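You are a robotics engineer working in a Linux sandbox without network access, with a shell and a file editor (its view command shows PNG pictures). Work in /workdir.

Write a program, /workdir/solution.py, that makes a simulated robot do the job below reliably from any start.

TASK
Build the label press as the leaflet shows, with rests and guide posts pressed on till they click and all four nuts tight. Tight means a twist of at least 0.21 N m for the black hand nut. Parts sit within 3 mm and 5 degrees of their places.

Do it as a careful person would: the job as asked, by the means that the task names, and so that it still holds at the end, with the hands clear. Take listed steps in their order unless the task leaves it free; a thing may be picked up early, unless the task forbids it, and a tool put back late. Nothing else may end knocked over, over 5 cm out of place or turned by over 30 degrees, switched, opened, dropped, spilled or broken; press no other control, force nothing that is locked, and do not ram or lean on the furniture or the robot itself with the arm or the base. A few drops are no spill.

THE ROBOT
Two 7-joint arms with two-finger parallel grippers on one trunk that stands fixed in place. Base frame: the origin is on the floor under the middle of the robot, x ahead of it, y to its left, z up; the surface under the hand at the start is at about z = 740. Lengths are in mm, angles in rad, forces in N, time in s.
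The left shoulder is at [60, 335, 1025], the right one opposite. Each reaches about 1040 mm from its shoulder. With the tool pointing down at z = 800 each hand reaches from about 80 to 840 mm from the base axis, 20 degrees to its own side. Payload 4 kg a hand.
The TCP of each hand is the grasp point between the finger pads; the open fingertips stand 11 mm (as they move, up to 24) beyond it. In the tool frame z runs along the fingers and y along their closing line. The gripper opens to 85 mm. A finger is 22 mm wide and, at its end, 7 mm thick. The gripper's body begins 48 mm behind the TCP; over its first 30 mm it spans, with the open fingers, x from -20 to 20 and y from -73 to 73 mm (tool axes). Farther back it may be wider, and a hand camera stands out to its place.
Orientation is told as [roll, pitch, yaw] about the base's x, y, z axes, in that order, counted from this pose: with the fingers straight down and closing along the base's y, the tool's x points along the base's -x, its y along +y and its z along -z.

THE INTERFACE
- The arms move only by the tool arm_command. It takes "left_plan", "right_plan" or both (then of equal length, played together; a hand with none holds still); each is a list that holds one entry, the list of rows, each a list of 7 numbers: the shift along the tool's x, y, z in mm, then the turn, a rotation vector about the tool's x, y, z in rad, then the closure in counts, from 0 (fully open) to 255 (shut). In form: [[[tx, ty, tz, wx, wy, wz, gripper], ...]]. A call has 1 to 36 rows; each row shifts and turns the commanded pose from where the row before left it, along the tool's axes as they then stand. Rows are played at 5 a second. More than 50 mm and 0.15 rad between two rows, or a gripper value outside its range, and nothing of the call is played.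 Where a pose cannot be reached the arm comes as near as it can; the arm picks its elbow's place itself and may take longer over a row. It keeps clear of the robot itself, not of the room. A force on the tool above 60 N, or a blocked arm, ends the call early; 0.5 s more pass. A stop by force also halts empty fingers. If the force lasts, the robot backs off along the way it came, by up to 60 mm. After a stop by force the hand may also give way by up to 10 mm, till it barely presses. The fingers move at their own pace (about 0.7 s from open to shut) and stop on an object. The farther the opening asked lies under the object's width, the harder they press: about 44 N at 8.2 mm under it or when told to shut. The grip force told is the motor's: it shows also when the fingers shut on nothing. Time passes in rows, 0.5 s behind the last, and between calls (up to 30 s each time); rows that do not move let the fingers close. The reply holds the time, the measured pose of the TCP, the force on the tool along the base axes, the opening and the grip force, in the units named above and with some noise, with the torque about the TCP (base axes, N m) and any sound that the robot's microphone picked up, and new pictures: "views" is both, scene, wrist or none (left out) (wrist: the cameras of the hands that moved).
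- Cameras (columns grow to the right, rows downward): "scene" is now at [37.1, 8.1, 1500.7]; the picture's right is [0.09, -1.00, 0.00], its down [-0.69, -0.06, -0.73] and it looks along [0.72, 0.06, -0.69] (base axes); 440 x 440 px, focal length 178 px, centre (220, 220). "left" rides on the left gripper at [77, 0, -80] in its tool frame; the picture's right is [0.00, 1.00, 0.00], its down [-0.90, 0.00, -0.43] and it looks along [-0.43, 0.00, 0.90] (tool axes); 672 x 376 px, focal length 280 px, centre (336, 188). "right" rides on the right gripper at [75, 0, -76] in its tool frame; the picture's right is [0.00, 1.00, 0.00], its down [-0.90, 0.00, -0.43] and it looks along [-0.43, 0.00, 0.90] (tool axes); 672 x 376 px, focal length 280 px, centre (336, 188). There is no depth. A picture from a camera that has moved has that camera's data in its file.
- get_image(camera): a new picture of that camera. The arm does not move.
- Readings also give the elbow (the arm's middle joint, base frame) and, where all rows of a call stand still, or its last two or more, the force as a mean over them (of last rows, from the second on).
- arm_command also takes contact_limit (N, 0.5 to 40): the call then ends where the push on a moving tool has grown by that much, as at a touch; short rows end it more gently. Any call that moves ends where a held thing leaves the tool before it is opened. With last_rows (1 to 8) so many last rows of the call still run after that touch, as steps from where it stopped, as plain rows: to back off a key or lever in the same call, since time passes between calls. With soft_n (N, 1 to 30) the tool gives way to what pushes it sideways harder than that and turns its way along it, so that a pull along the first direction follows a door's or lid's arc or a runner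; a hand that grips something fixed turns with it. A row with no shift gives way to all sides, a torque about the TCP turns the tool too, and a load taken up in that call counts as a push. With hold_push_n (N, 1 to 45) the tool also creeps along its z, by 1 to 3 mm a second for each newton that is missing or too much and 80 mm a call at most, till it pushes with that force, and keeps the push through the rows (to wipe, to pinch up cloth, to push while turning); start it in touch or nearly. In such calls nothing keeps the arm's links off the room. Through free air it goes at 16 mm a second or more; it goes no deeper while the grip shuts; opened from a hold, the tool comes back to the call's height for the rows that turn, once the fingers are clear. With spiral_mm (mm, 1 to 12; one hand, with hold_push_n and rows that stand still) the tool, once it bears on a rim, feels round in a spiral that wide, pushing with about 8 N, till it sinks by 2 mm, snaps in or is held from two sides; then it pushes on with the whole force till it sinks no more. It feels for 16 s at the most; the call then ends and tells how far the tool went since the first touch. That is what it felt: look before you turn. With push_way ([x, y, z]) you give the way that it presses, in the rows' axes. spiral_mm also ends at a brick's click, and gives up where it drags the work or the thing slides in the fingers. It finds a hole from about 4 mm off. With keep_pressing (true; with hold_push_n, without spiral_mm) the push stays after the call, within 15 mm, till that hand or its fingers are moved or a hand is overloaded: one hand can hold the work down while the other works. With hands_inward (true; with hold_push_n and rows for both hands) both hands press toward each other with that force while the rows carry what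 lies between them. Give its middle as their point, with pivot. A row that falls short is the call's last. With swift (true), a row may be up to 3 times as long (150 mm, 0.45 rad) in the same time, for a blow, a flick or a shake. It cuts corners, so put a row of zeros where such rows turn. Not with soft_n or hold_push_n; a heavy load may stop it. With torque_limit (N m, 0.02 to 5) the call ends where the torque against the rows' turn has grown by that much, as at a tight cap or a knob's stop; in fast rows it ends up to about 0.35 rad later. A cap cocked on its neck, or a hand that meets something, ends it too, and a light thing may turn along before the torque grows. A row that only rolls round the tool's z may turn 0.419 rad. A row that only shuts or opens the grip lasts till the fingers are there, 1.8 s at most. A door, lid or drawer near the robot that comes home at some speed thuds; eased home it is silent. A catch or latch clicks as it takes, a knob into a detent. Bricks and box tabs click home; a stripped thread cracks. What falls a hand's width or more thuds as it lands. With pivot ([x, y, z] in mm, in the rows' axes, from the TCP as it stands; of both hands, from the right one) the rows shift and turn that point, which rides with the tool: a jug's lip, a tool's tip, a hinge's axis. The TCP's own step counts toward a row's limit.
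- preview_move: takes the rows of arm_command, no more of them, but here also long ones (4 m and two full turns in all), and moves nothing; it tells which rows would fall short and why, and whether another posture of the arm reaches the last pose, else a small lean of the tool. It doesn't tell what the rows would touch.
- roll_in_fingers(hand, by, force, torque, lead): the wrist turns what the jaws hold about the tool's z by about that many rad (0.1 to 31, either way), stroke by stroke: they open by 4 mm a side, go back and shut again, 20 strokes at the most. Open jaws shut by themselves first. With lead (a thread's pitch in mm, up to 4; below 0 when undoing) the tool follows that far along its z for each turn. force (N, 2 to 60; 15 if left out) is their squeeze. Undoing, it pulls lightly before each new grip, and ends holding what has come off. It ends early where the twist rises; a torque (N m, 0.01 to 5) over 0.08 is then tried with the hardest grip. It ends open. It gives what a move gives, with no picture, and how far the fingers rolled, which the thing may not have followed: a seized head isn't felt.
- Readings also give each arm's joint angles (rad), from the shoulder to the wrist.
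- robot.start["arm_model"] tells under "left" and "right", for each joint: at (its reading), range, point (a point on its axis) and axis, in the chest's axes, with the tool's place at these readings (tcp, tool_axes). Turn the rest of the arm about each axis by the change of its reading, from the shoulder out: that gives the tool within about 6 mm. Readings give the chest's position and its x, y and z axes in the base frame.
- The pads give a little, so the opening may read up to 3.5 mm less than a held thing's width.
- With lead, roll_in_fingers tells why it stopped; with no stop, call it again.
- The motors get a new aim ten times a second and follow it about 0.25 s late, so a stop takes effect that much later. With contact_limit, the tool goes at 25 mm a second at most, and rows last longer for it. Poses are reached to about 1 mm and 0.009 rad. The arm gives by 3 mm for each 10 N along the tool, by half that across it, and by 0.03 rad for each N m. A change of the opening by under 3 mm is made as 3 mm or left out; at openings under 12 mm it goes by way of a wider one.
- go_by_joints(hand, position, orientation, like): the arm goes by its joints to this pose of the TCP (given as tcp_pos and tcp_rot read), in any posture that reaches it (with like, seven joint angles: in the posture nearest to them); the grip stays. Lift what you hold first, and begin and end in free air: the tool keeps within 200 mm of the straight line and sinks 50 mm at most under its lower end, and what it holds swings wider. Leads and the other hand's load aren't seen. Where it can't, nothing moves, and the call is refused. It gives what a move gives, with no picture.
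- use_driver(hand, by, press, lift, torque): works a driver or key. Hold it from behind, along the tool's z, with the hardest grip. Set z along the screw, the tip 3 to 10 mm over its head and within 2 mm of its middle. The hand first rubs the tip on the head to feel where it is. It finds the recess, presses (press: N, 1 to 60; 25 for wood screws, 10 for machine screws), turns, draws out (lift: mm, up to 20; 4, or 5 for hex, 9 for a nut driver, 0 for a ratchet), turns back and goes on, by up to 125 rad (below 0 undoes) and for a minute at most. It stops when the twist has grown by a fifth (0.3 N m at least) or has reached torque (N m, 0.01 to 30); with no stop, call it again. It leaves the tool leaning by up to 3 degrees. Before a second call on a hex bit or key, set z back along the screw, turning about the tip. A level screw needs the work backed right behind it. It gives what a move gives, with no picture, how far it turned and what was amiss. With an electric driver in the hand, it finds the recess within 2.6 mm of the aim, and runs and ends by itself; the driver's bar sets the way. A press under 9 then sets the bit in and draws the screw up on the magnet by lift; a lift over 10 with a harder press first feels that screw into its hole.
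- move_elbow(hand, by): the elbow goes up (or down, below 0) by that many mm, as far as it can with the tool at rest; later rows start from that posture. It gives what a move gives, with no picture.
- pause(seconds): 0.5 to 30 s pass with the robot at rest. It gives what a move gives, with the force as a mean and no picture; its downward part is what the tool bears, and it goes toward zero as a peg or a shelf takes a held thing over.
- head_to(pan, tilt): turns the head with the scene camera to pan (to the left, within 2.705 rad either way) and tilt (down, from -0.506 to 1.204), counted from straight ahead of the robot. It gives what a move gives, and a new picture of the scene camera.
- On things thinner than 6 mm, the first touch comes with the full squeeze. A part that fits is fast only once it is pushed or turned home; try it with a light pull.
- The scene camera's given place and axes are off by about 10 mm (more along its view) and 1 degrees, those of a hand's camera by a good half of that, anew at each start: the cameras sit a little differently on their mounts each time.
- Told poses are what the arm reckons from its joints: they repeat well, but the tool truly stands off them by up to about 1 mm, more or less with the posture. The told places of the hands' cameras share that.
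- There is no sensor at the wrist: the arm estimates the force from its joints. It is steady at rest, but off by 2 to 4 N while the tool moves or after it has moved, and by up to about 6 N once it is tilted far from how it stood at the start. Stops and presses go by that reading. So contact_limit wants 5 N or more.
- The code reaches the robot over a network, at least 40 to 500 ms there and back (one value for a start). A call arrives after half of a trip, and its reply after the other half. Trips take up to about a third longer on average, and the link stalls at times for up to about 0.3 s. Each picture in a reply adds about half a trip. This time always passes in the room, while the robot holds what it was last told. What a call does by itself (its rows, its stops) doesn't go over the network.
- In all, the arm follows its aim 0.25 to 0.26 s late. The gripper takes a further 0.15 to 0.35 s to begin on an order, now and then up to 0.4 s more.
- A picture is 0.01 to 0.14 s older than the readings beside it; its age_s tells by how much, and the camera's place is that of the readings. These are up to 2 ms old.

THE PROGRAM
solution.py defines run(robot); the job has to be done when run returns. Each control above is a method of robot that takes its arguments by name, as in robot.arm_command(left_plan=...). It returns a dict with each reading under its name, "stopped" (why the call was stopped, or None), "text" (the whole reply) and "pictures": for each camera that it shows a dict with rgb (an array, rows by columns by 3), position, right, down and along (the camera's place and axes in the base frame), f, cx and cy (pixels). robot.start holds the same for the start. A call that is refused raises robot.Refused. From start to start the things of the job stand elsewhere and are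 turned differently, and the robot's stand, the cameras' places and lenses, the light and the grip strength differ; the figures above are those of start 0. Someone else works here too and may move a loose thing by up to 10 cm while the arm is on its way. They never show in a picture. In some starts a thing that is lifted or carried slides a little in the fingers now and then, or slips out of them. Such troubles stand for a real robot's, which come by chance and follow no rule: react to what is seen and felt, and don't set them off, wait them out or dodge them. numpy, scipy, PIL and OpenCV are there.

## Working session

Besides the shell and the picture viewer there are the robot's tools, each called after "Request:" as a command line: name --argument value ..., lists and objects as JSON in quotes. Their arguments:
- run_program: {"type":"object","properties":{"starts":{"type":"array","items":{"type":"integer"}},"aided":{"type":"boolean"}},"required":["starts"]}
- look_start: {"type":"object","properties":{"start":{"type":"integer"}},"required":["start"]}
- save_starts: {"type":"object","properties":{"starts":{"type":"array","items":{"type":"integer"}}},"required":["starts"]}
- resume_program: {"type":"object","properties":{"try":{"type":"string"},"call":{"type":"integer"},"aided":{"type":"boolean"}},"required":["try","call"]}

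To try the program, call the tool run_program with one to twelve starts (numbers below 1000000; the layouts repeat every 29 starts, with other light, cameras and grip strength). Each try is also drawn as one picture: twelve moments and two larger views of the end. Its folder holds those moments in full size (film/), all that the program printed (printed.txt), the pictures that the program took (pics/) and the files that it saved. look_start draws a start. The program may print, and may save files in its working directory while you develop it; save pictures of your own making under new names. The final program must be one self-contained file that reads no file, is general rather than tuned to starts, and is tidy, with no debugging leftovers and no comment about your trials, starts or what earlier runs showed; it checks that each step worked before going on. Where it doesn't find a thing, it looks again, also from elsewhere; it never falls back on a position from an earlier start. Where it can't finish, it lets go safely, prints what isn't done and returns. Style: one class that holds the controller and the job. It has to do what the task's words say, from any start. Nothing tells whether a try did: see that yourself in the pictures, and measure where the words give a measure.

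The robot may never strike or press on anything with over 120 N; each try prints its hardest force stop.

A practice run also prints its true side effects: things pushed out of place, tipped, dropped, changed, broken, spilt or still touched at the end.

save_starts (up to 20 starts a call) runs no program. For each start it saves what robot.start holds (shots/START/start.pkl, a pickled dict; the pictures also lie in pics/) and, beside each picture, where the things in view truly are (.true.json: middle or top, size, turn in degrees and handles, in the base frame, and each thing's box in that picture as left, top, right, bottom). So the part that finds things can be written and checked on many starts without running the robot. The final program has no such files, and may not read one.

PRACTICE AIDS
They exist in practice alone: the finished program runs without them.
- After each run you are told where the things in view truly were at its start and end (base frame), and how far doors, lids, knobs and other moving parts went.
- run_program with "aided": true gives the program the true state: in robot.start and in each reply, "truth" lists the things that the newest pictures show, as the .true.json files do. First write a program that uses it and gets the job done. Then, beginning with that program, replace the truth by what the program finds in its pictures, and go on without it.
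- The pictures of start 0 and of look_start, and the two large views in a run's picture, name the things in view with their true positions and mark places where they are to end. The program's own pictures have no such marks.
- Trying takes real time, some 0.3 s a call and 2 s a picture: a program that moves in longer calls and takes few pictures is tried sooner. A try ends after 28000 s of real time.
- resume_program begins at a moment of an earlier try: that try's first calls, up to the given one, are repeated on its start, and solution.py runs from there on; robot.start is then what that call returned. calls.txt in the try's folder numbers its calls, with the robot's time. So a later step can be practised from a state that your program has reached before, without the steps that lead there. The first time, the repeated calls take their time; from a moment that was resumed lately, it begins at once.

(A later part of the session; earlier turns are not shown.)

```bash
cd /workdir && ls && wc -l src/* && cp -r src src_v3 && cat lg.sh && ./lg.sh 018_start1 | head -150
```

```text
body.txt
build.sh
cal0L.npy
dev.py
devwrap.py
e1.py
e2.py
e3.py
fake.py
fix0.pkl
fix7.pkl
geo.py
lg.sh
lib0.py
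lib1.py
m1.py
m10.py
m11.py
m12.py
m13.py
m14.py
m15.py
m16.py
m17.py
m18.py
m19.py
m2.py
m20.py
m3.py
m4.py
m5.py
m6.py
m7.py
m8.py
m9.pkl
m9.py
mk.sh
mkres.py
mont.py
pics
runs
shots
sm.sh
solution.py
src
src_v1
src_v2
start0
t1.py
t_res.py
tab.py
tr.py
v
   77 src/a_geom.py
  149 src/b_shapes.py
  111 src/c_parts.py
  164 src/d_fit.py
  222 src/e_find.py
  142 src/f_arm.py
  107 src/g_ctl.py
  145 src/h_1_look.py
  179 src/h_2_hands.py
  255 src/h_3_job.py
 1551 total
#!/bin/bash
# compact log: lg.sh RUN  (drops plain moves)
sed -e "s/the force on the tool changed by as much as was asked; the commanded pose now lies on the row's line, as far along as the tool got/CONTACT/" -e 's/ T \[[^]]*\]//' /workdir/runs/$1/log.txt | grep -v '^    \|^  File\|^Traceback'
=== step 0 look over the table after call 0 t 0.00
  #1 6.1 l go_by_joints [489.6 530.  980.5] hd -0 err [ 60.8 361.3 -98.8] [-38.8  -0.3 175.6] F [0.2, -0.5, -0.2] op 85.2/0.1 
  #2 12.0 r go_by_joints [ 490.2 -529.9  979.7] hd 0 err [ -25.7 -358.7  -38.2] [  38.9   -0.1 -175.5] F [-0.2, -0.6, 0.0] op 85.2/0.1 
  #3 16.2 l 17 [738.6   8.2 951.4] hd -15 err [1.6 0.2 0.5] [ 0.  -0.3  0.5] F [-0.6, -0.4, -0.9] op 85.2/0.1 
  #4 view 1 left
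  #5 21.3 l 14 [728.6  48.3 862. ] hd -70 err [1.9 0.4 1.1] [-0.  -0.3  0.2] F [-0.8, 0.1, 2.3] op 85.2/0.0 
  #6 view 2 left
  #7 27.4 l 22 [701.   -8.8 863. ] hd 20 err [2.1 0.5 0.9] [-0.   0.   0.2] F [1.9, -0.2, 0.1] op 85.2/0.0 
  #8 view 3 left
  #9 32.6 l 18 [721.4  19.6 856.8] hd -30 err [2.5 0.6 0.4] [-0.  -0.4  0.4] F [0.3, -0.4, 0.4] op 85.2/0.1 
  #10 view 4 left
  #11 36.8 l 13 [728.6  30.1 848.8] hd -20 err [2.  0.9 0.8] [-0.1 -0.3 -0. ] F [1.2, -0.8, 0.5] op 85.2/0.0 
  #12 view 5 left
  #13 40.7 l 11 [569.3  71.  926.1] hd -20 err [1.5 0.2 0.7] [-0.3 -0.   0.1] F [0.4, 0.1, -0.4] op 85.2/0.1 
  #14 view 6 left
  take_in platen:None->[636.0, 258.0] strip:None->[574.0, 20.0] nut:None->[587.0, -212.0] post:None->[549.0, -83.0] post:None->[570.0, 123.0] rest:None->[656.0, 339.0]
  #15 45.6 l 10 [586.5 359.5 925.6] hd 0 err [0.5 0.3 0.2] [-0.3 -0.2  0.1] F [-0.3, -0.6, -0.7] op 85.2/0.2 
  #16 view 7 left
  take_in rest:None->[569.0, 357.0]
  #17 49.5 l 8 [777.1 329.3 925.4] hd 0 err [ 1.1  0.1 -0. ] [-0.2 -0.2  0.1] F [0.5, -0.2, -0.3] op 85.2/0.0 
  #18 view 8 left
  take_in screen:None->[780.0, 314.0]
  #19 54.3 l 12 [490.3 529.3 980.5] hd 0 err [ 0.3 -0.7  0.5] [-0.3 -0.2  0.2] F [0.6, -1.2, -0.3] op 85.2/0.1 
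  #20 58.5 r 17 [738.5  -9.5 952.4] hd 15 err [ 1.1 -0.7  1. ] [ 0.1  0.2 -0.4] F [0.8, -1.0, -0.6] op 85.2/0.0 
  #21 view 9 right
  #22 63.4 r 14 [725.2 -17.9 862.7] hd 70 err [ 1.6 -0.6  1.3] [ 0.2 -0.1 -0.1] F [0.3, -0.2, -0.7] op 85.2/0.1 
  #23 view 10 right
  #24 69.4 r 22 [700.2  39.2 864.2] hd -20 err [ 2.  -0.2  1.5] [ 0.1  0.2 -0.3] F [0.1, -2.5, 0.1] op 85.2/0.1 
  #25 view 11 right
  #26 74.6 r 18 [714.5   7.3 858.6] hd 29 err [ 1.7 -0.5  1.3] [-0.1 -0.1 -0.5] F [0.6, -0.2, -1.1] op 85.2/0.0 
  #27 view 12 right
  #28 78.8 r 13 [727.6   0.3 848.9] hd 20 err [ 1.  -0.2  0.9] [-0.   0.1 -0.4] F [0.2, -0.6, -1.4] op 85.2/0.0 
  #29 view 13 right
  #30 82.7 r 11 [568.9 -71.7 927.3] hd 20 err [ 0.6 -0.1  1.4] [ 0.2 -0.  -0.3] F [1.2, -1.1, -0.7] op 85.2/0.1 
  #31 view 14 right
  take_in block:None->[722.0, -272.0] block:None->[719.0, -213.0] nut:None->[648.0, -278.0]
  #32 86.9 r 10 [ 586.6 -360.1  926.7] hd -0 err [ 0.4 -0.   0.8] [ 0.1 -0.2 -0.3] F [1.0, -1.2, -0.7] op 85.2/0.0 
  #33 view 15 right
  take_in top:None->[725.0, -410.0] top:None->[752.0, -329.0] nut:None->[626.0, -333.0] nut:None->[558.0, -388.0]
  #34 90.3 r 8 [ 776.5 -330.9  925.8] hd -0 err [ 0.3 -0.8 -0.1] [ 0.1 -0.1 -0.2] F [-0.3, -1.0, 0.7] op 85.2/0.1 
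  #35 view 16 right
  take_in bar:None->[865.0, -341.0]
=== step 1 fit a white platen after call 35 t 90.30
pick white platen <634.4 258.5 739.9 | -0.0 0.0 9.9> left cost 10.47 w 56 72 hd -80 lean 25
  #36 94.7 r 12 [ 489.3 -529.1  980. ] hd -0 err [-0.7  0.9 -0. ] [ 0.1 -0.2 -0.2] F [0.3, -0.2, -0.5] op 85.2/0.0 
  #37 98.9 l 17 [635.7 260.6 840.1] hd -80 err [ 1.7 -0.4  0.4] [ 0.  -0.1  0.3] F [0.0, -0.8, 0.3] op 85.2/0.0 
  #38 view 17 left
  #39 101.1 l 4 [634.7 261.5 804.9] hd -80 err [-0.3  0.6  0.3] [ 0.1 -0.2 -0.2] F [-0.6, -0.1, 1.0] op 72.5/0.1 
  #40 104.3 l 12 [635.1 260.6 765.5] hd -80 err [ 0.1 -0.3  0.9] [-0.  -0.1  0.2] F [0.3, 1.0, 1.7] op 72.5/0.0 
  touch 10 left 0.92
  #41 106.4 l 1 [635.2 260.9 765.9] hd -80 err [ 0.2 -0.   1.3] [0.  0.3 0.3] F [0.2, -0.3, 2.9] op 56.1/33.5 
picked True
  #42 111.7 l 22 [737.1  11.5 809.9] hd -78 err [ 0.9  0.1 -0.2] [0.2 0.3 0.1] F [0.0, -0.2, -0.9] op 56.1/33.7 
  #43 view 18 left
  held <738.1 8.9 783.2 | 0.5 0.1 11.4> share 0.99 moved [ 0.32  0.72 -0.63] [0.15 0.22 0.02]
  board <766.6 15.6 764.2 | 0.1 0.1 11.1> share 0.96 143.70
  #44 113.5 l 3 [735.9  12.6 802.4] hd -78 err [-0.2 -0.   0.9] [-0.1  0.1  0.3] F [-0.1, -0.1, 1.2] op 56.1/33.8 
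  #45 116.6 l 11 [736.5  12.4 791.9] hd -79 err [ 0.4 -0.2  3.9] [ 0.2 -0.  -0. ] F [-1.4, -0.8, 5.6] op 56.1/33.6 
  touch 15 left 3.88
put_on left 0.88
  #46 118.4 l 1 [736.2  12.6 791.8] hd -79 err [ 0.1 -0.   3.8] [ 0.2 -0.  -0. ] F [-0.4, -1.2, 1.5] op 63.9/0.0 
  #47 120.2 l 5 [735.6  12.7 866.1] hd -79 err [-0.5  0.1  0.1] [ 0.3 -0.  -0.1] F [-0.1, 0.1, -1.3] op 63.9/0.0 
  #48 121.8 l 1 [735.7  12.9 866.1] hd -79 err [-0.4  0.3  0.1] [-0.2  0.  -0.1] F [0.0, 0.2, -0.2] op 84.9/0.0 
  #49 view 19 left
  board <766.3 15.7 764.4 | 0.1 0.1 11.0> share 0.99 230.00
check True views 1 0.99 [ 0.02  0.45 -0.53] [ 0.74 -0.09  0.03]
=== step 2 fit a red rubber rest after call 49 t 121.80
pick red rubber rest <655.5 340.7 740.0 | -0.0 -0.0 0.0> left cost 0.99 w 18 34 hd 0 lean 25
  #50 127.4 l 20 [651.3 340.7 843.3] hd -0 err [ 0.4 -0.  -0.9] [-0.  -0.3 -0. ] F [0.2, -0.9, 0.4] op 84.9/0.1 
  #51 view 20 left
  #52 129.6 l 4 [650.1 342.6 808.8] hd 0 err [-0.3  0.6 -0.4] [-0.   0.3  0. ] F [0.1, 0.0, 1.9] op 34.1/0.0 
  #53 132.6 l 11 [650.9 340.8 769.7] hd -0 err [ 0.5 -1.2  0.5] [-0.  -0.2 -0.1] F [-0.1, -0.9, 0.0] op 34.1/0.0 
  touch 10 left 0.48
  #54 134.2 l 1 [651.  340.8 770. ] hd -0 err [ 0.6 -1.2  0.8] [-0.  -0.2 -0.1] F [0.8, -1.1, 0.1] op 15.5/33.9 
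picked True
  #55 139.4 l 22 [657.5  56.  815.3] hd -19 err [ 0.  -0.5  1.3] [ 0.  -0.2  0.1] F [0.0, 0.0, -0.1] op 18.0/33.8 
  #56 view 21 left
  held <661.7 54.9 784.9 | 0.1 -0.2 -18.9> share 0.98 moved [ 0.33 -0.99 -0.38] [ 0. -0.  0.]
  board <766.0 15.5 765.1 | -0.1 0.0 11.0> share 0.95 341.50
  #57 141.4 l 3 [656.8  56.4 806. ] hd -19 err [-0.3 -1.   0. ] [ 0.  -0.2  0. ] F [1.2, -0.4, 1.0] op 18.0/33.5 
  #58 144.4 l 11 [657.6  57.5 796.8] hd -20 err [0.5 0.1 4.3] [-0.  -0.1 -0.6] F [-0.5, 0.2, 5.3] op 18.0/33.9 
  touch 15 left 4.34
put_on left 1.34
  #59 146.4 l 1 [657.4  57.5 796.9] hd -20 err [0.3 0.1 4.4] [-0.  -0.1 -0.6] F [-0.3, -0.1, -0.5] op 26.0/0.0 
  #60 148.2 l 5 [656.9  58.7 837.5] hd -19 err [-0.2  1.3  0. ] [-0.1  0.2 -0.1] F [0.4, 1.0, -0.2] op 26.0/0.1 
  #61 149.8 l 1 [656.9  58.6 837.4] hd -19 err [-0.2  1.2 -0.1] [-0.1  0.3 -0.1] F [0.4, 1.0, 0.2] op 0.0/27.3 
  #62 151.5 l 4 [657.8  58.  814.4] hd -19 err [-0.3  0.7 -0.2] [-0.1  0.3 -0.1] F [0.3, -1.7, 0.4] op 0.0/26.5 
  #63 156.2 l 21 [658.4  57.3 804.2] hd -19 err [ 0.3  0.  19.6] [-0.2  0.1 -0.1] F [-1.1, -0.6, 3.5] op 0.0/23.7 heard: snap stopped in row 20 (left hand): CONTACT
  touch 26 left 19.63
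  #64 157.8 l 4 [658.   58.  831.6] hd -19 err [-0.1  0.7 -1. ] [ 0.2 -0.4 -0.1] F [1.1, -0.9, -2.5] op 0.0/27.1 
  #65 159.2 l 1 [657.9  58.  831.5] hd -19 err [-0.2  0.7 -1.1] [ 0.2 -0.4 -0.1] F [1.0, -0.9, -2.7] op 26.0/0.0 
  #66 160.9 l 4 [657.8  58.1 869.8] hd -19 err [-0.3  0.8 -0.7] [ 0.2 -0.1 -0. ] F [0.3, -1.2, -0.5] op 26.0/0.0 
  #67 162.7 l 1 [657.9  57.9 870.1] hd -19 err [-0.2  0.6 -0.4] [ 0.2 -0.1 -0. ] F [0.1, -1.3, -0.5] op 85.2/0.0 
  #68 view 22 left
  board <765.9 15.3 764.8 | -0.0 0.2 11.0> share 0.96 477.20
=== step 3 fit a red rubber rest after call 68 t 162.70
pick red rubber rest <568.8 357.4 740.0 | 0.0 -0.0 0.0> left cost 0.82 w 18 34 hd 0 lean 25
  #69 166.9 l 14 [564.5 358.4 844.1] hd -0 err [ 0.3  1.  -0.1] [ 0.2 -0.3 -0.4] F [0.8, -1.8, 0.3] op 85.2/0.0 
  #70 view 23 left
  #71 169.1 l 4 [563.6 356.9 809. ] hd 0 err [ 0.2  0.  -0.2] [0.3 0.1 0. ] F [1.4, -1.5, 1.2] op 34.1/0.0 
  #72 172.1 l 11 [563.2 356.7 769.1] hd 0 err [-0.2 -0.2 -0.1] [-0.3  0.2  0.1] F [0.4, -1.5, 0.9] op 34.1/0.0 
  touch 10 left -0.13
  #73 173.7 l 1 [563.3 356.7 769.2] hd 0 err [-0.1 -0.2 -0. ] [-0.3  0.2  0.1] F [0.3, -1.5, 0.5] op 15.2/33.9 
picked True
  #74 180.1 l 28 [681.3 -58.8 815.9] hd -34 err [1.2 0.4 2.7] [-0.1 -0.   0.3] F [0.0, -1.1, -0.4] op 17.1/33.6 
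  #75 view 24 left
  held <685.9 -61.6 786.2 | -0.1 -0.1 -33.6> share 0.95 moved [ 0.61  0.07 -0.48] [-0. -0. -0.]
  board <766.9 15.4 765.1 | 0.3 0.4 11.1> share 0.99 266.50
  #76 182.1 l 3 [680.6 -59.  804.8] hd -34 err [-0.1  0.  -0.9] [-0.2 -0.   0. ] F [1.0, 0.4, 0.8] op 17.7/34.0 
  #77 184.9 l 10 [681.3 -59.2 796.1] hd -34 err [ 0.6 -0.2  3.9] [-0.3 -0.3 -0. ] F [-0.2, 1.2, 5.4] op 17.7/33.4 
  touch 15 left 3.93
put_on left 0.93
  #78 186.5 l 1 [681.1 -59.2 796. ] hd -34 err [ 0.4 -0.2  3.8] [-0.3 -0.3 -0. ] F [0.3, 0.1, 0.4] op 25.7/0.0 
  #79 188.3 l 5 [681.1 -58.9 837.1] hd -34 err [ 0.4  0.1 -0.1] [0.3 0.2 0. ] F [-0.8, -0.5, -0.2] op 25.7/0.1 
  #80 189.9 l 1 [681.1 -59.  837. ] hd -34 err [ 0.4  0.  -0.2] [ 0.2  0.3 -0. ] F [-1.1, -0.7, -0.2] op 0.0/27.7 
  #81 191.5 l 4 [683.2 -59.8 815.1] hd -34 err [0.5 0.1 0.1] [ 0.2  0.3 -0. ] F [-0.1, -1.1, 0.7] op 0.0/27.3 
  #82 197.0 l 22 [683.7 -60.  804.1] hd -34 err [ 1.  -0.1 19.1] [-0.4 -0.3 -0. ] F [-2.3, -0.3, 3.7] op 0.0/23.6 heard: snap stopped in row 22 (left hand): CONTACT
  touch 26 left 19.09
  #83 198.6 l 4 [683.1 -60.  832.1] hd -34 err [ 0.4 -0.1 -0.9] [ 0.1  0.1 -0. ] F [0.4, 0.3, -0.7] op 0.0/27.3 
  #84 200.1 l 1 [683.1 -60.  832. ] hd -34 err [ 0.4 -0.1 -1. ] [ 0.1  0.1 -0. ] F [0.3, 0.2, -0.7] op 26.0/0.0 
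  #85 201.7 l 4 [682.9 -59.9 869.5] hd -34 err [ 0.2  0.  -0.7] [0.1 0.  0. ] F [0.1, -0.1, -1.0] op 26.0/0.1 
  #86 203.7 l 1 [682.9 -59.9 869.3] hd -34 err [ 0.2  0.  -0.9] [ 0.1  0.1 -0. ] F [0.1, -0.4, -1.0] op 85.2/0.2 
  #87 view 25 left
  board <766.9 15.3 764.8 | -0.1 0.2 11.0> share 0.91 435.20
=== step 4 fit a white guide post after call 87 t 203.70
pick white guide post <549.7 -85.7 740.0 | -0.0 0.0 0.0> left cost 0.97 w 19 35 hd -45 lean 25
  #88 207.7 l 10 [546.7 -83.1 845. ] hd -45 err [ 0.2 -0.6 -1.2] [0.3 0.2 0.2] F [0.0, -0.3, 0.4] op 85.2/0.0 
  #89 view 26 left
  #90 210.3 l 4 [547.2 -80.5 811.7] hd -45 err [ 0.7 -0.   0.5] [-0.3 -0.4 -0. ] F [0.5, -0.2, 0.9] op 35.3/0.0 
  #91 213.6 l 12 [546.  -80.1 770.6] hd -45 err [-0.5  0.4 -0.6] [-0.2  0.  -0.1] F [0.5, -0.7, 2.2] op 35.3/0.1 
  touch 10 left -0.60
  #92 215.0 l 1 [546.1 -80.2 770.9] hd -45 err [-0.4  0.3 -0.3] [-0.2  0.  -0.1] F [0.5, -0.6, 2.2] op 18.9/33.2 
picked True
  #93 219.8 l 20 [673.8 106.8 822.1] hd -19 err [ 0.6 -0.3 -0.3] [-0.1  0.3 -0.3] F [-0.7, -0.9, 0.3] op 18.9/34.0 
  #94 view 27 left
  held <678.6 105.0 790.5 | 0.1 0.3 25.7> share 0.99 moved [ 0.19 -0.09 -0.61] [ 0.  0. -0.]
  board <765.7 15.5 765.2 | -0.1 -0.1 11.0> share 0.90 458.90
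  #95 221.5 l 2 [672.2 107.5 814.4] hd -19 err [0.3 0.1 0. ] [-0.1  0.3  0. ] F [2.1, 0.0, 0.6] op 18.9/33.6 
  #96 225.5 l 16 [672.2 107.3 797.8] hd -19 err [ 0.3 -0.1  4.4] [-0.1 -0.5  0. ] F [-2.4, 0.0, 8.0] op 18.9/33.7 
  touch 15 left 4.40
put_on left 1.40
  #97 227.4 l 1 [672.  107.5 797.8] hd -19 err [0.1 0.1 4.4] [-0.1 -0.3  0. ] F [1.0, -0.9, 0.8] op 26.7/0.1 
  #98 229.2 l 5 [672.3 107.3 838.3] hd -19 err [ 0.4 -0.1 -0.1] [-0.1 -0.3  0. ] F [1.1, 0.0, -1.1] op 26.7/0.0 
  #99 230.6 l 1 [672.4 107.4 837.1] hd -19 err [ 0.5 -0.  -1.3] [-0.1 -0.3  0. ] F [0.9, -0.7, -0.5] op 0.0/27.8 
  #100 232.2 l 4 [674.  106.4 832.3] hd -19 err [ 0.3 -0.5 -0.5] [-0.1 -0.3  0. ] F [1.4, 0.3, 0.7] op 0.0/27.3 
  #101 237.2 l 21 [673.5 106.3 822.6] hd -19 err [-0.2 -0.6 19.8] [-0.  -0.6  0.1] F [-2.2, 0.7, 4.0] op 0.0/23.7 heard: snap stopped in row 21 (left hand): CONTACT
  touch 26 left 19.80
  #102 238.8 l 4 [674.5 106.3 850.1] hd -19 err [ 0.8 -0.6 -0.7] [ 0.  -0.1  0.1] F [1.1, -1.1, -0.4] op 0.0/27.2 
  #103 240.2 l 1 [674.6 106.4 850.1] hd -19 err [ 0.9 -0.5 -0.7] [ 0.  -0.1  0.2] F [1.1, -0.9, -0.6] op 26.7/0.1 
  #104 241.8 l 4 [674.3 106.8 870.9] hd -19 err [ 0.6 -0.1 -0.5] [ 0.  -0.2  0.2] F [0.5, -0.9, -0.1] op 26.7/0.1 
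```

```bash
cd /workdir && cat src/a_geom.py src/b_shapes.py src/c_parts.py
```

```text
import re
from functools import lru_cache, partial
from itertools import islice, product
from types import SimpleNamespace

import cv2
import numpy as np
from scipy.spatial.transform import Rotation

rad = np.radians


# ---------------------------------------------------------------- poses (4 x 4, mm)

def pose(position=(0, 0, 0), turn=(0, 0, 0)):
    """A pose from a position and a rotation vector or matrix."""
    result = np.eye(4)
    turn = np.asarray(turn, float)
    result[:3, :3] = turn if turn.ndim == 2 else cv2.Rodrigues(turn)[0]
    result[:3, 3] = position
    return result


def flat(x, y, z, yaw=0.0):
    return pose((x, y, z), (0, 0, yaw))


def inverse(frame):
    return pose(-frame[:3, :3].T @ frame[:3, 3], frame[:3, :3].T)


def carry(frame, points):
    return np.asarray(points, float) @ frame[:3, :3].T + frame[:3, 3]


def shifted(frame, by):
    return pose(frame[:3, 3] + by, frame[:3, :3])


def raised(frame, by):
    return shifted(frame, (0, 0, by))


def turn_of(frame):
    return Rotation.from_matrix(frame[:3, :3]).as_rotvec()


def yaw_of(frame):
    return np.arctan2(frame[1, 0] - frame[0, 1], frame[0, 0] + frame[1, 1])


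def tilt_of(frame):
    return np.arccos(np.clip(frame[2, 2], -1, 1))


def wrap(angle, period=2 * np.pi):
    return (angle + period / 2) % period - period / 2


def norm(vector):
    return np.linalg.norm(vector, axis=-1)


def alike(a, b, distance, angle):
    return norm((a - b)[:3, 3]) < distance and norm(turn_of(inverse(a) @ b)) < angle


def about_point(frame, point, turn):
    """A pose turned about a point of its own by a rotation vector in its own axes."""
    return frame @ pose(point, turn) @ pose(-np.asarray(point))


def tool_pose(position, heading, lean):
    """The fingers lean from straight down toward the heading; the camera is on top."""
    return flat(*position, heading) @ pose(turn=(0, -lean, 0)) @ pose(turn=(np.pi, 0, 0))


# ---------------------------------------------------------------- shapes
# An edge sample is a row [x, y, z, tangent (3), painted, weight, wall], where wall is how far
# along z its twin edge lies. Boxes are (x0, x1, y0, y1, z0, z1), rods (x, y, radius, z0, z1).

def line(a, b, weight=1.0, painted=False, wall=0.0, step=3.0):
    a, b = np.array(a, float), np.array(b, float)
    count = max(2, int(norm(b - a) / step + 0.37))
    points = a + np.outer((np.arange(count) + 0.5) / count, b - a)
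    return np.c_[points, np.tile([*(b - a) / norm(b - a), painted, weight, wall], (count, 1))]


def circle(x, y, z, radius, weight=1.0, painted=False, wall=0.0, count=24):
    angle = np.arange(count) * 2 * np.pi / count
    c, s, one = np.cos(angle), np.sin(angle), np.ones(count)
    return np.c_[x + radius * c, y + radius * s, z * one, -s, c, 0 * one,
                 painted * one, weight * one, wall * one]


def rectangle(x0, x1, y0, y1, z, **style):
    corners = [(x0, y0, z), (x1, y0, z), (x1, y1, z), (x0, y1, z)]
    return np.vstack([line(corners[i - 1], corners[i], **style) for i in range(4)])


def uprights(x0, x1, y0, y1, z0, z1, **style):
    return np.vstack([line((x, y, z0), (x, y, z1), **style) for x in (x0, x1) for y in (y0, y1)])


def shape(edges=(), boxes=(), rods=(), outlined=(), clicks=False, **facts):
    """Edges to look for, solids that hide things, and rods whose outline shows."""
    return SimpleNamespace(edges=np.vstack([np.zeros((0, 9)), *edges]),
                           boxes=np.array(boxes, float).reshape(-1, 6),
                           rods=np.array(rods, float).reshape(-1, 5),
                           outlined=outlined, clicks=clicks, **facts)


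def merged(members):
    """One shape from (shape, shift) members."""
    def moved(rods, by):
        return np.reshape(rods, (-1, 5)) + (by[0], by[1], 0, by[2], by[2])

    return shape([form.edges + (*by, 0, 0, 0, 0, 0, 0) for form, by in members],
                 np.vstack([form.boxes + np.repeat(by, 2) for form, by in members]),
                 np.vstack([moved(form.rods, by) for form, by in members]),
                 np.vstack([moved(form.outlined, by) for form, by in members]))


def edges_from(form, eye):
    """The edge samples of a shape, with the outlines of its rods as seen from eye."""
    found = [form.edges]
    for x, y, radius, z0, z1 in form.outlined:
        away = max(np.hypot(eye[0] - x, eye[1] - y), radius + 1e-3)
        for side in (-1, 1):
            angle = np.arctan2(eye[1] - y, eye[0] - x) + side * np.arccos(radius / away)
            at = (x + radius * np.cos(angle), y + radius * np.sin(angle))
            found.append(line((*at, z0), (*at, z1), step=2.0))
    return np.vstack(found)


def hidden(form, points, eye, slack=0.25):
    """Which points (in the shape's frame) the shape's solids hide from the eye."""
    way = eye - points
    way = np.where(np.abs(way) < 1e-6, 1e-6, way)[:, None]
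    points = points[:, None]
    result = np.zeros(len(points), bool)
    if len(form.boxes):
        a = (form.boxes[:, ::2] + slack - points) / way
        b = (form.boxes[:, 1::2] - slack - points) / way
        enter, leave = np.minimum(a, b).max(2), np.maximum(a, b).min(2)
        result |= (np.maximum(enter, 0) < np.minimum(leave, 1)).any(1)
    if len(form.rods):
        offset = points[..., :2] - form.rods[:, :2]
        a = (way[..., :2] ** 2).sum(2)
        b = (offset * way[..., :2]).sum(2)
        root = np.sqrt(np.maximum(b * b - a * ((offset ** 2).sum(2)
                                               - (form.rods[:, 2] - slack) ** 2), 0))
        low = (form.rods[:, 3] + slack - points[..., 2]) / way[..., 2]
        high = (form.rods[:, 4] - slack - points[..., 2]) / way[..., 2]
        enter = np.maximum((-b - root) / a, np.minimum(low, high))
        leave = np.minimum((-b + root) / a, np.maximum(low, high))
        result |= (np.maximum(enter, 0) < np.minimum(leave, 1)).any(1)
    return result


def fingertip(opening):
    """How far the fingertips stand beyond the TCP."""
    return 11.0 + np.sqrt(57.15 ** 2 - (opening / 2 - 4.9) ** 2) - 43.05


def gripper_shape(opening):
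    tip, half = fingertip(opening), opening / 2
    boxes = [(-36, 36, -40, 40, -140, -80)]
    for x, inner, outer, z0, z1 in ((11, half, half + 7, tip - 38, tip),
                                    (8, half + 7, half + 12, tip - 44, tip - 18),
                                    (10, half + 1, half + 18, tip - 52, tip - 36),
                                    (14, half + 6, half + 29, tip - 62, tip - 49),
                                    (20, half, min(half + 40, 73), -80, tip - 60)):
        boxes += [(-x, x, inner, outer, z0, z1), (-x, x, -outer, -inner, z0, z1)]
    return shape(boxes=boxes)


def surface_of(form, step=3.0):
    """Points all over a shape's solids."""
    if not hasattr(form, "surface"):
        points = []
        for box in form.boxes:
            ticks = [np.linspace(a, b, int((b - a) / step) + 2) for a, b in box.reshape(3, 2)]
            grid = np.stack(np.meshgrid(*ticks), -1).reshape(-1, 3)
            points.append(grid[((grid == box[::2]) | (grid == box[1::2])).any(1)])
        for x, y, radius, z0, z1 in form.rods:
            rings = [(z, radius) for z in np.linspace(z0, z1, int((z1 - z0) / step) + 2)]
            rings += [(z, r) for z in (z0, z1) for r in np.arange(1, radius, step)]
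            points += [circle(x, y, z, r, count=int(2 * r) + 4)[:, :3] for z, r in rings]
        form.surface = np.vstack(points)
    return form.surface


@lru_cache(None)
def hand_shape(opening):
    """The gripper with its camera and the wrist."""
    form = shape(boxes=[*gripper_shape(opening).boxes,
                        (36, 100, -65, 65, -115, -65), (-45, 45, -45, 45, -310, -140)])
    surface_of(form, 8.0)
    return form


def lowest(form, frame):
    return carry(frame, surface_of(form))[:, 2].min()


def middle_of(form):
    points = surface_of(getattr(form, "coloured", form))
    return (points.min(0) + points.max(0)) / 2


def radius_of(form):
    return norm(form.edges[:, :2]).max()


def distance_to(form, frame, points):
    """The least distance from the points to a shape's solids; below zero inside them."""
    points = carry(inverse(frame), points)[:, None]
    boxes, rods = form.boxes, form.rods
    beyond_box = np.maximum(boxes[:, ::2] - points, points - boxes[:, 1::2])
    beyond_rod = np.dstack([norm(points[..., :2] - rods[:, :2]) - rods[:, 2],
                            np.maximum(rods[:, 3] - points[..., 2], points[..., 2] - rods[:, 4])])
    return min((norm(np.maximum(beyond, 0)) + np.minimum(beyond.max(2), 0)).min(initial=1e3)
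               for beyond in (beyond_box, beyond_rod))


# ---------------------------------------------------------------- the press and its parts
# Each part's frame: x toward the back of the press, y to the left, z up from its underside.
# The board's frame lies in its top face. A grip is (x, y, z of the fingers' lowest corner,
# heading, width); "period" is the turn about z after which a part is the same again.

TABLE = 740.0
BOARD_TOP = TABLE + 25.5
TABLE_AREA = (512.0, 1000.0, -645.0, 645.0)
QUARTER = np.pi / 2
ROUND = rad(15)


def board_shape():
    edges = [rectangle(-119.6, 119.6, -134.6, 134.6, 0, wall=-25.5, step=6),
             rectangle(-119.6, 119.6, -134.6, 134.6, -25.5, weight=0.5, wall=25.5, step=6),
             rectangle(-60.5, 0.5, -52.5, 52.5, 0, painted=True),
             rectangle(53, 63, -80, 80, 14, weight=0.5)]
    rods = []
    for side in (-1, 1):
        edges += [circle(-95, side * 60, 0, 11.3, painted=True),
                  circle(-70, side * 105.5, 0, 11.3, painted=True)]
        for x, y, radius, height in ((-30, 35, 4, 6.5), (-95, 60, 4, 6.5), (-70, 105.5, 5, 14),
                                     (64, 112, 4, 31.5), (106, 112, 4, 45.5)):
            rods.append((x, side * y, radius, 0, height))
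            edges.append(circle(x, side * y, height, radius - 0.5, weight=0.3, count=12))
    boxes = [(-120, 120, -135, 135, TABLE - BOARD_TOP, 0), (53, 63, -80, 80, 0, 14)]
    return shape(edges, boxes, rods, name="press board", colour="brown", count=1,
                 face=0.0, period=2 * np.pi)


def slab_shape(x, y, height, holes, groove=None, **facts):
    """A block with two through holes; groove is the level of the face that has one."""
    edges = [uprights(-x, x, -y, y, 0, height, weight=0.4)]
    for z in (0, height):
        spans = ((-x, -5.2), (5.2, x)) if z == groove else ((-x, x),)
        edges += [rectangle(*span, -y, y, z, wall=height - 2 * z, step=2.5) for span in spans]
        edges += [circle(*hole, z, 4.5, wall=height - 2 * z) for hole in holes]
    return shape(edges, [(-x, x, -y, y, 0, height)], face=height, period=np.pi, **facts)


def round_shape(body, stubs=(), rings=(), **facts):
    """The body and the stubs on its ends are (radius, z0, z1); rings are (z, radius, weight)."""
    radius, z0, z1 = body
    edges = [circle(0, 0, z0, radius, weight=0.6, wall=z1 - z0, count=32),
             circle(0, 0, z1, radius, wall=z0 - z1, count=32)]
    edges += [circle(0, 0, z, r, weight=weight, count=32) for z, r, weight in rings]
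    return shape(edges, rods=[(0, 0, *rod) for rod in (body, *stubs)], outlined=[(0, 0, *body)],
                 face=z1, period=ROUND, **facts)


def bar_shape():
    edges = [rectangle(-21, 21, -100, 100, 10)]
    boxes, rods = [(-21, 21, -100, 100, 0, 10), (8, 16, -124, 124, 1, 9)], []
    for side in (-1, 1):
        edges += [circle(-5, side * 55, 36, 3.4, count=16)]
        edges += [line((x, side * 103, 5), (x, side * 122, 5), weight=0.25) for x in (8, 16)]
        rods.append((-5, side * 55, 4, 10, 36))
    grips = [(-5, side * 55, 12.5, heading, 8) for side in (-1, 1) for heading in (0, np.pi)]
    return shape(edges, boxes, rods, name="hinge bar", colour="steel", count=1, face=10.0,
                 period=2 * np.pi, grips=grips)


def screen_shape():
    edges = [rectangle(-75.7, 75.7, -95, 95, 17, step=5), rectangle(-56, 56, -75, 75, 17, step=5),
             rectangle(60.3, 109.9, -74.7, 74.7, 17.8, step=5)]
    edges += [circle(95.9, side * 55, 17.8, 4.5) for side in (-1, 1)]
    wood = [(-75.7, -56, -95, 95, 0, 17), (56, 75.7, -95, 95, 0, 17),
            (-75.7, 75.7, 75, 95, 0, 17), (-75.7, 75.7, -95, -75, 0, 17)]
    grips = [(25, side * 85, 3.5, heading, 20) for side in (-1, 1) for heading in (0, np.pi)]
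    boxes = wood + [(60.3, 109.9, -75, 75, 15, 17.8), (-56, 56, -75, 75, -0.2, 0.4)]
    return shape(edges, boxes, name="printing screen", colour="wood", coloured=shape(boxes=wood),
                 count=1, face=17.0, period=2 * np.pi, grips=grips)


BOARD = board_shape()
BAR = bar_shape()
SCREEN = screen_shape()
PLATEN = slab_shape(28, 50, 9, [(0, -35), (0, 35)], name="white platen", colour="white", count=1,
                    grips=[(0, 0, 1.8, QUARTER, 56)])
STRIP = slab_shape(9.5, 74.8, 9.3, [(0, -55), (0, 55)], name="brass strip", colour="brass", count=1,
                   grips=[(0, 0, 1.8, QUARTER, 19)])
BLOCK = slab_shape(33, 11, 20, [(-21, 0), (21, 0)], groove=20, name="blue bearing block",
                   colour="blue", count=2, grips=[(-3, 0, 2.5, 0, 22), (0, 0, 2.5, QUARTER, 66)])
TOP = slab_shape(33, 11, 14, [(-21, 0), (21, 0)], groove=0, name="yellow bearing top",
                 colour="yellow", count=2, grips=[(19, 0, 2, 0, 22), (0, 0, 2, QUARTER, 66)])
REST = round_shape((9, 0, 11.6), (), [(0, 4.2, 1)], name="red rubber rest", colour="red", count=2,
                   clicks=True, grips=[(0, 0, 2, 0, 18)])
POST = round_shape((9.5, 0, 25), [(4.5, 25, 30)], [(30, 4.5, 0.4), (0, 5.2, 1)],
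                   name="white guide post", colour="white", count=2,
                   clicks=True, grips=[(0, 0, 4, 0, 19), (-7, 0, 4, 0, 19)])
NUT = round_shape((14.8, 3, 15.5), [(7.5, 0, 3)],
                  [(15.5, 7.5, 1), (15.5, 4.3, 1), (0, 7.5, 1), (0, 4.3, 1)],
                  name="black hand nut", colour="black", count=4, grips=[(0, 0, 3, 0, 29.5)])
PARTS = (SCREEN, BAR, PLATEN, STRIP, BLOCK, TOP, NUT, POST, REST)

# The leaflet's steps: the part, its place on the board, and the height over that place at
# which it first meets its pins or studs.
STEPS = (
    (PLATEN, (-30, 0, 0), 6.5),
    (REST, (-95, 60, 0), 6.5), (REST, (-95, -60, 0), 6.5),
    (POST, (-70, 105.5, 0), 14), (POST, (-70, -105.5, 0), 14),
    (BLOCK, (85, 112, 0), 45.5), (BLOCK, (85, -112, 0), 45.5),
    (BAR, (73, 0, 14), 8),
    (TOP, (85, 112, 20), 25.5), (TOP, (85, -112, 20), 25.5),
    (NUT, (106, -112, 34), 11.5), (NUT, (106, 112, 34), 11.5),
    (SCREEN, (-27.9, 0, 12.3), 26),
    (STRIP, (68, 0, 30), 20.5),
    (NUT, (68, -55, 39.5), 11.5), (NUT, (68, 55, 39.5), 11.5),
)
```

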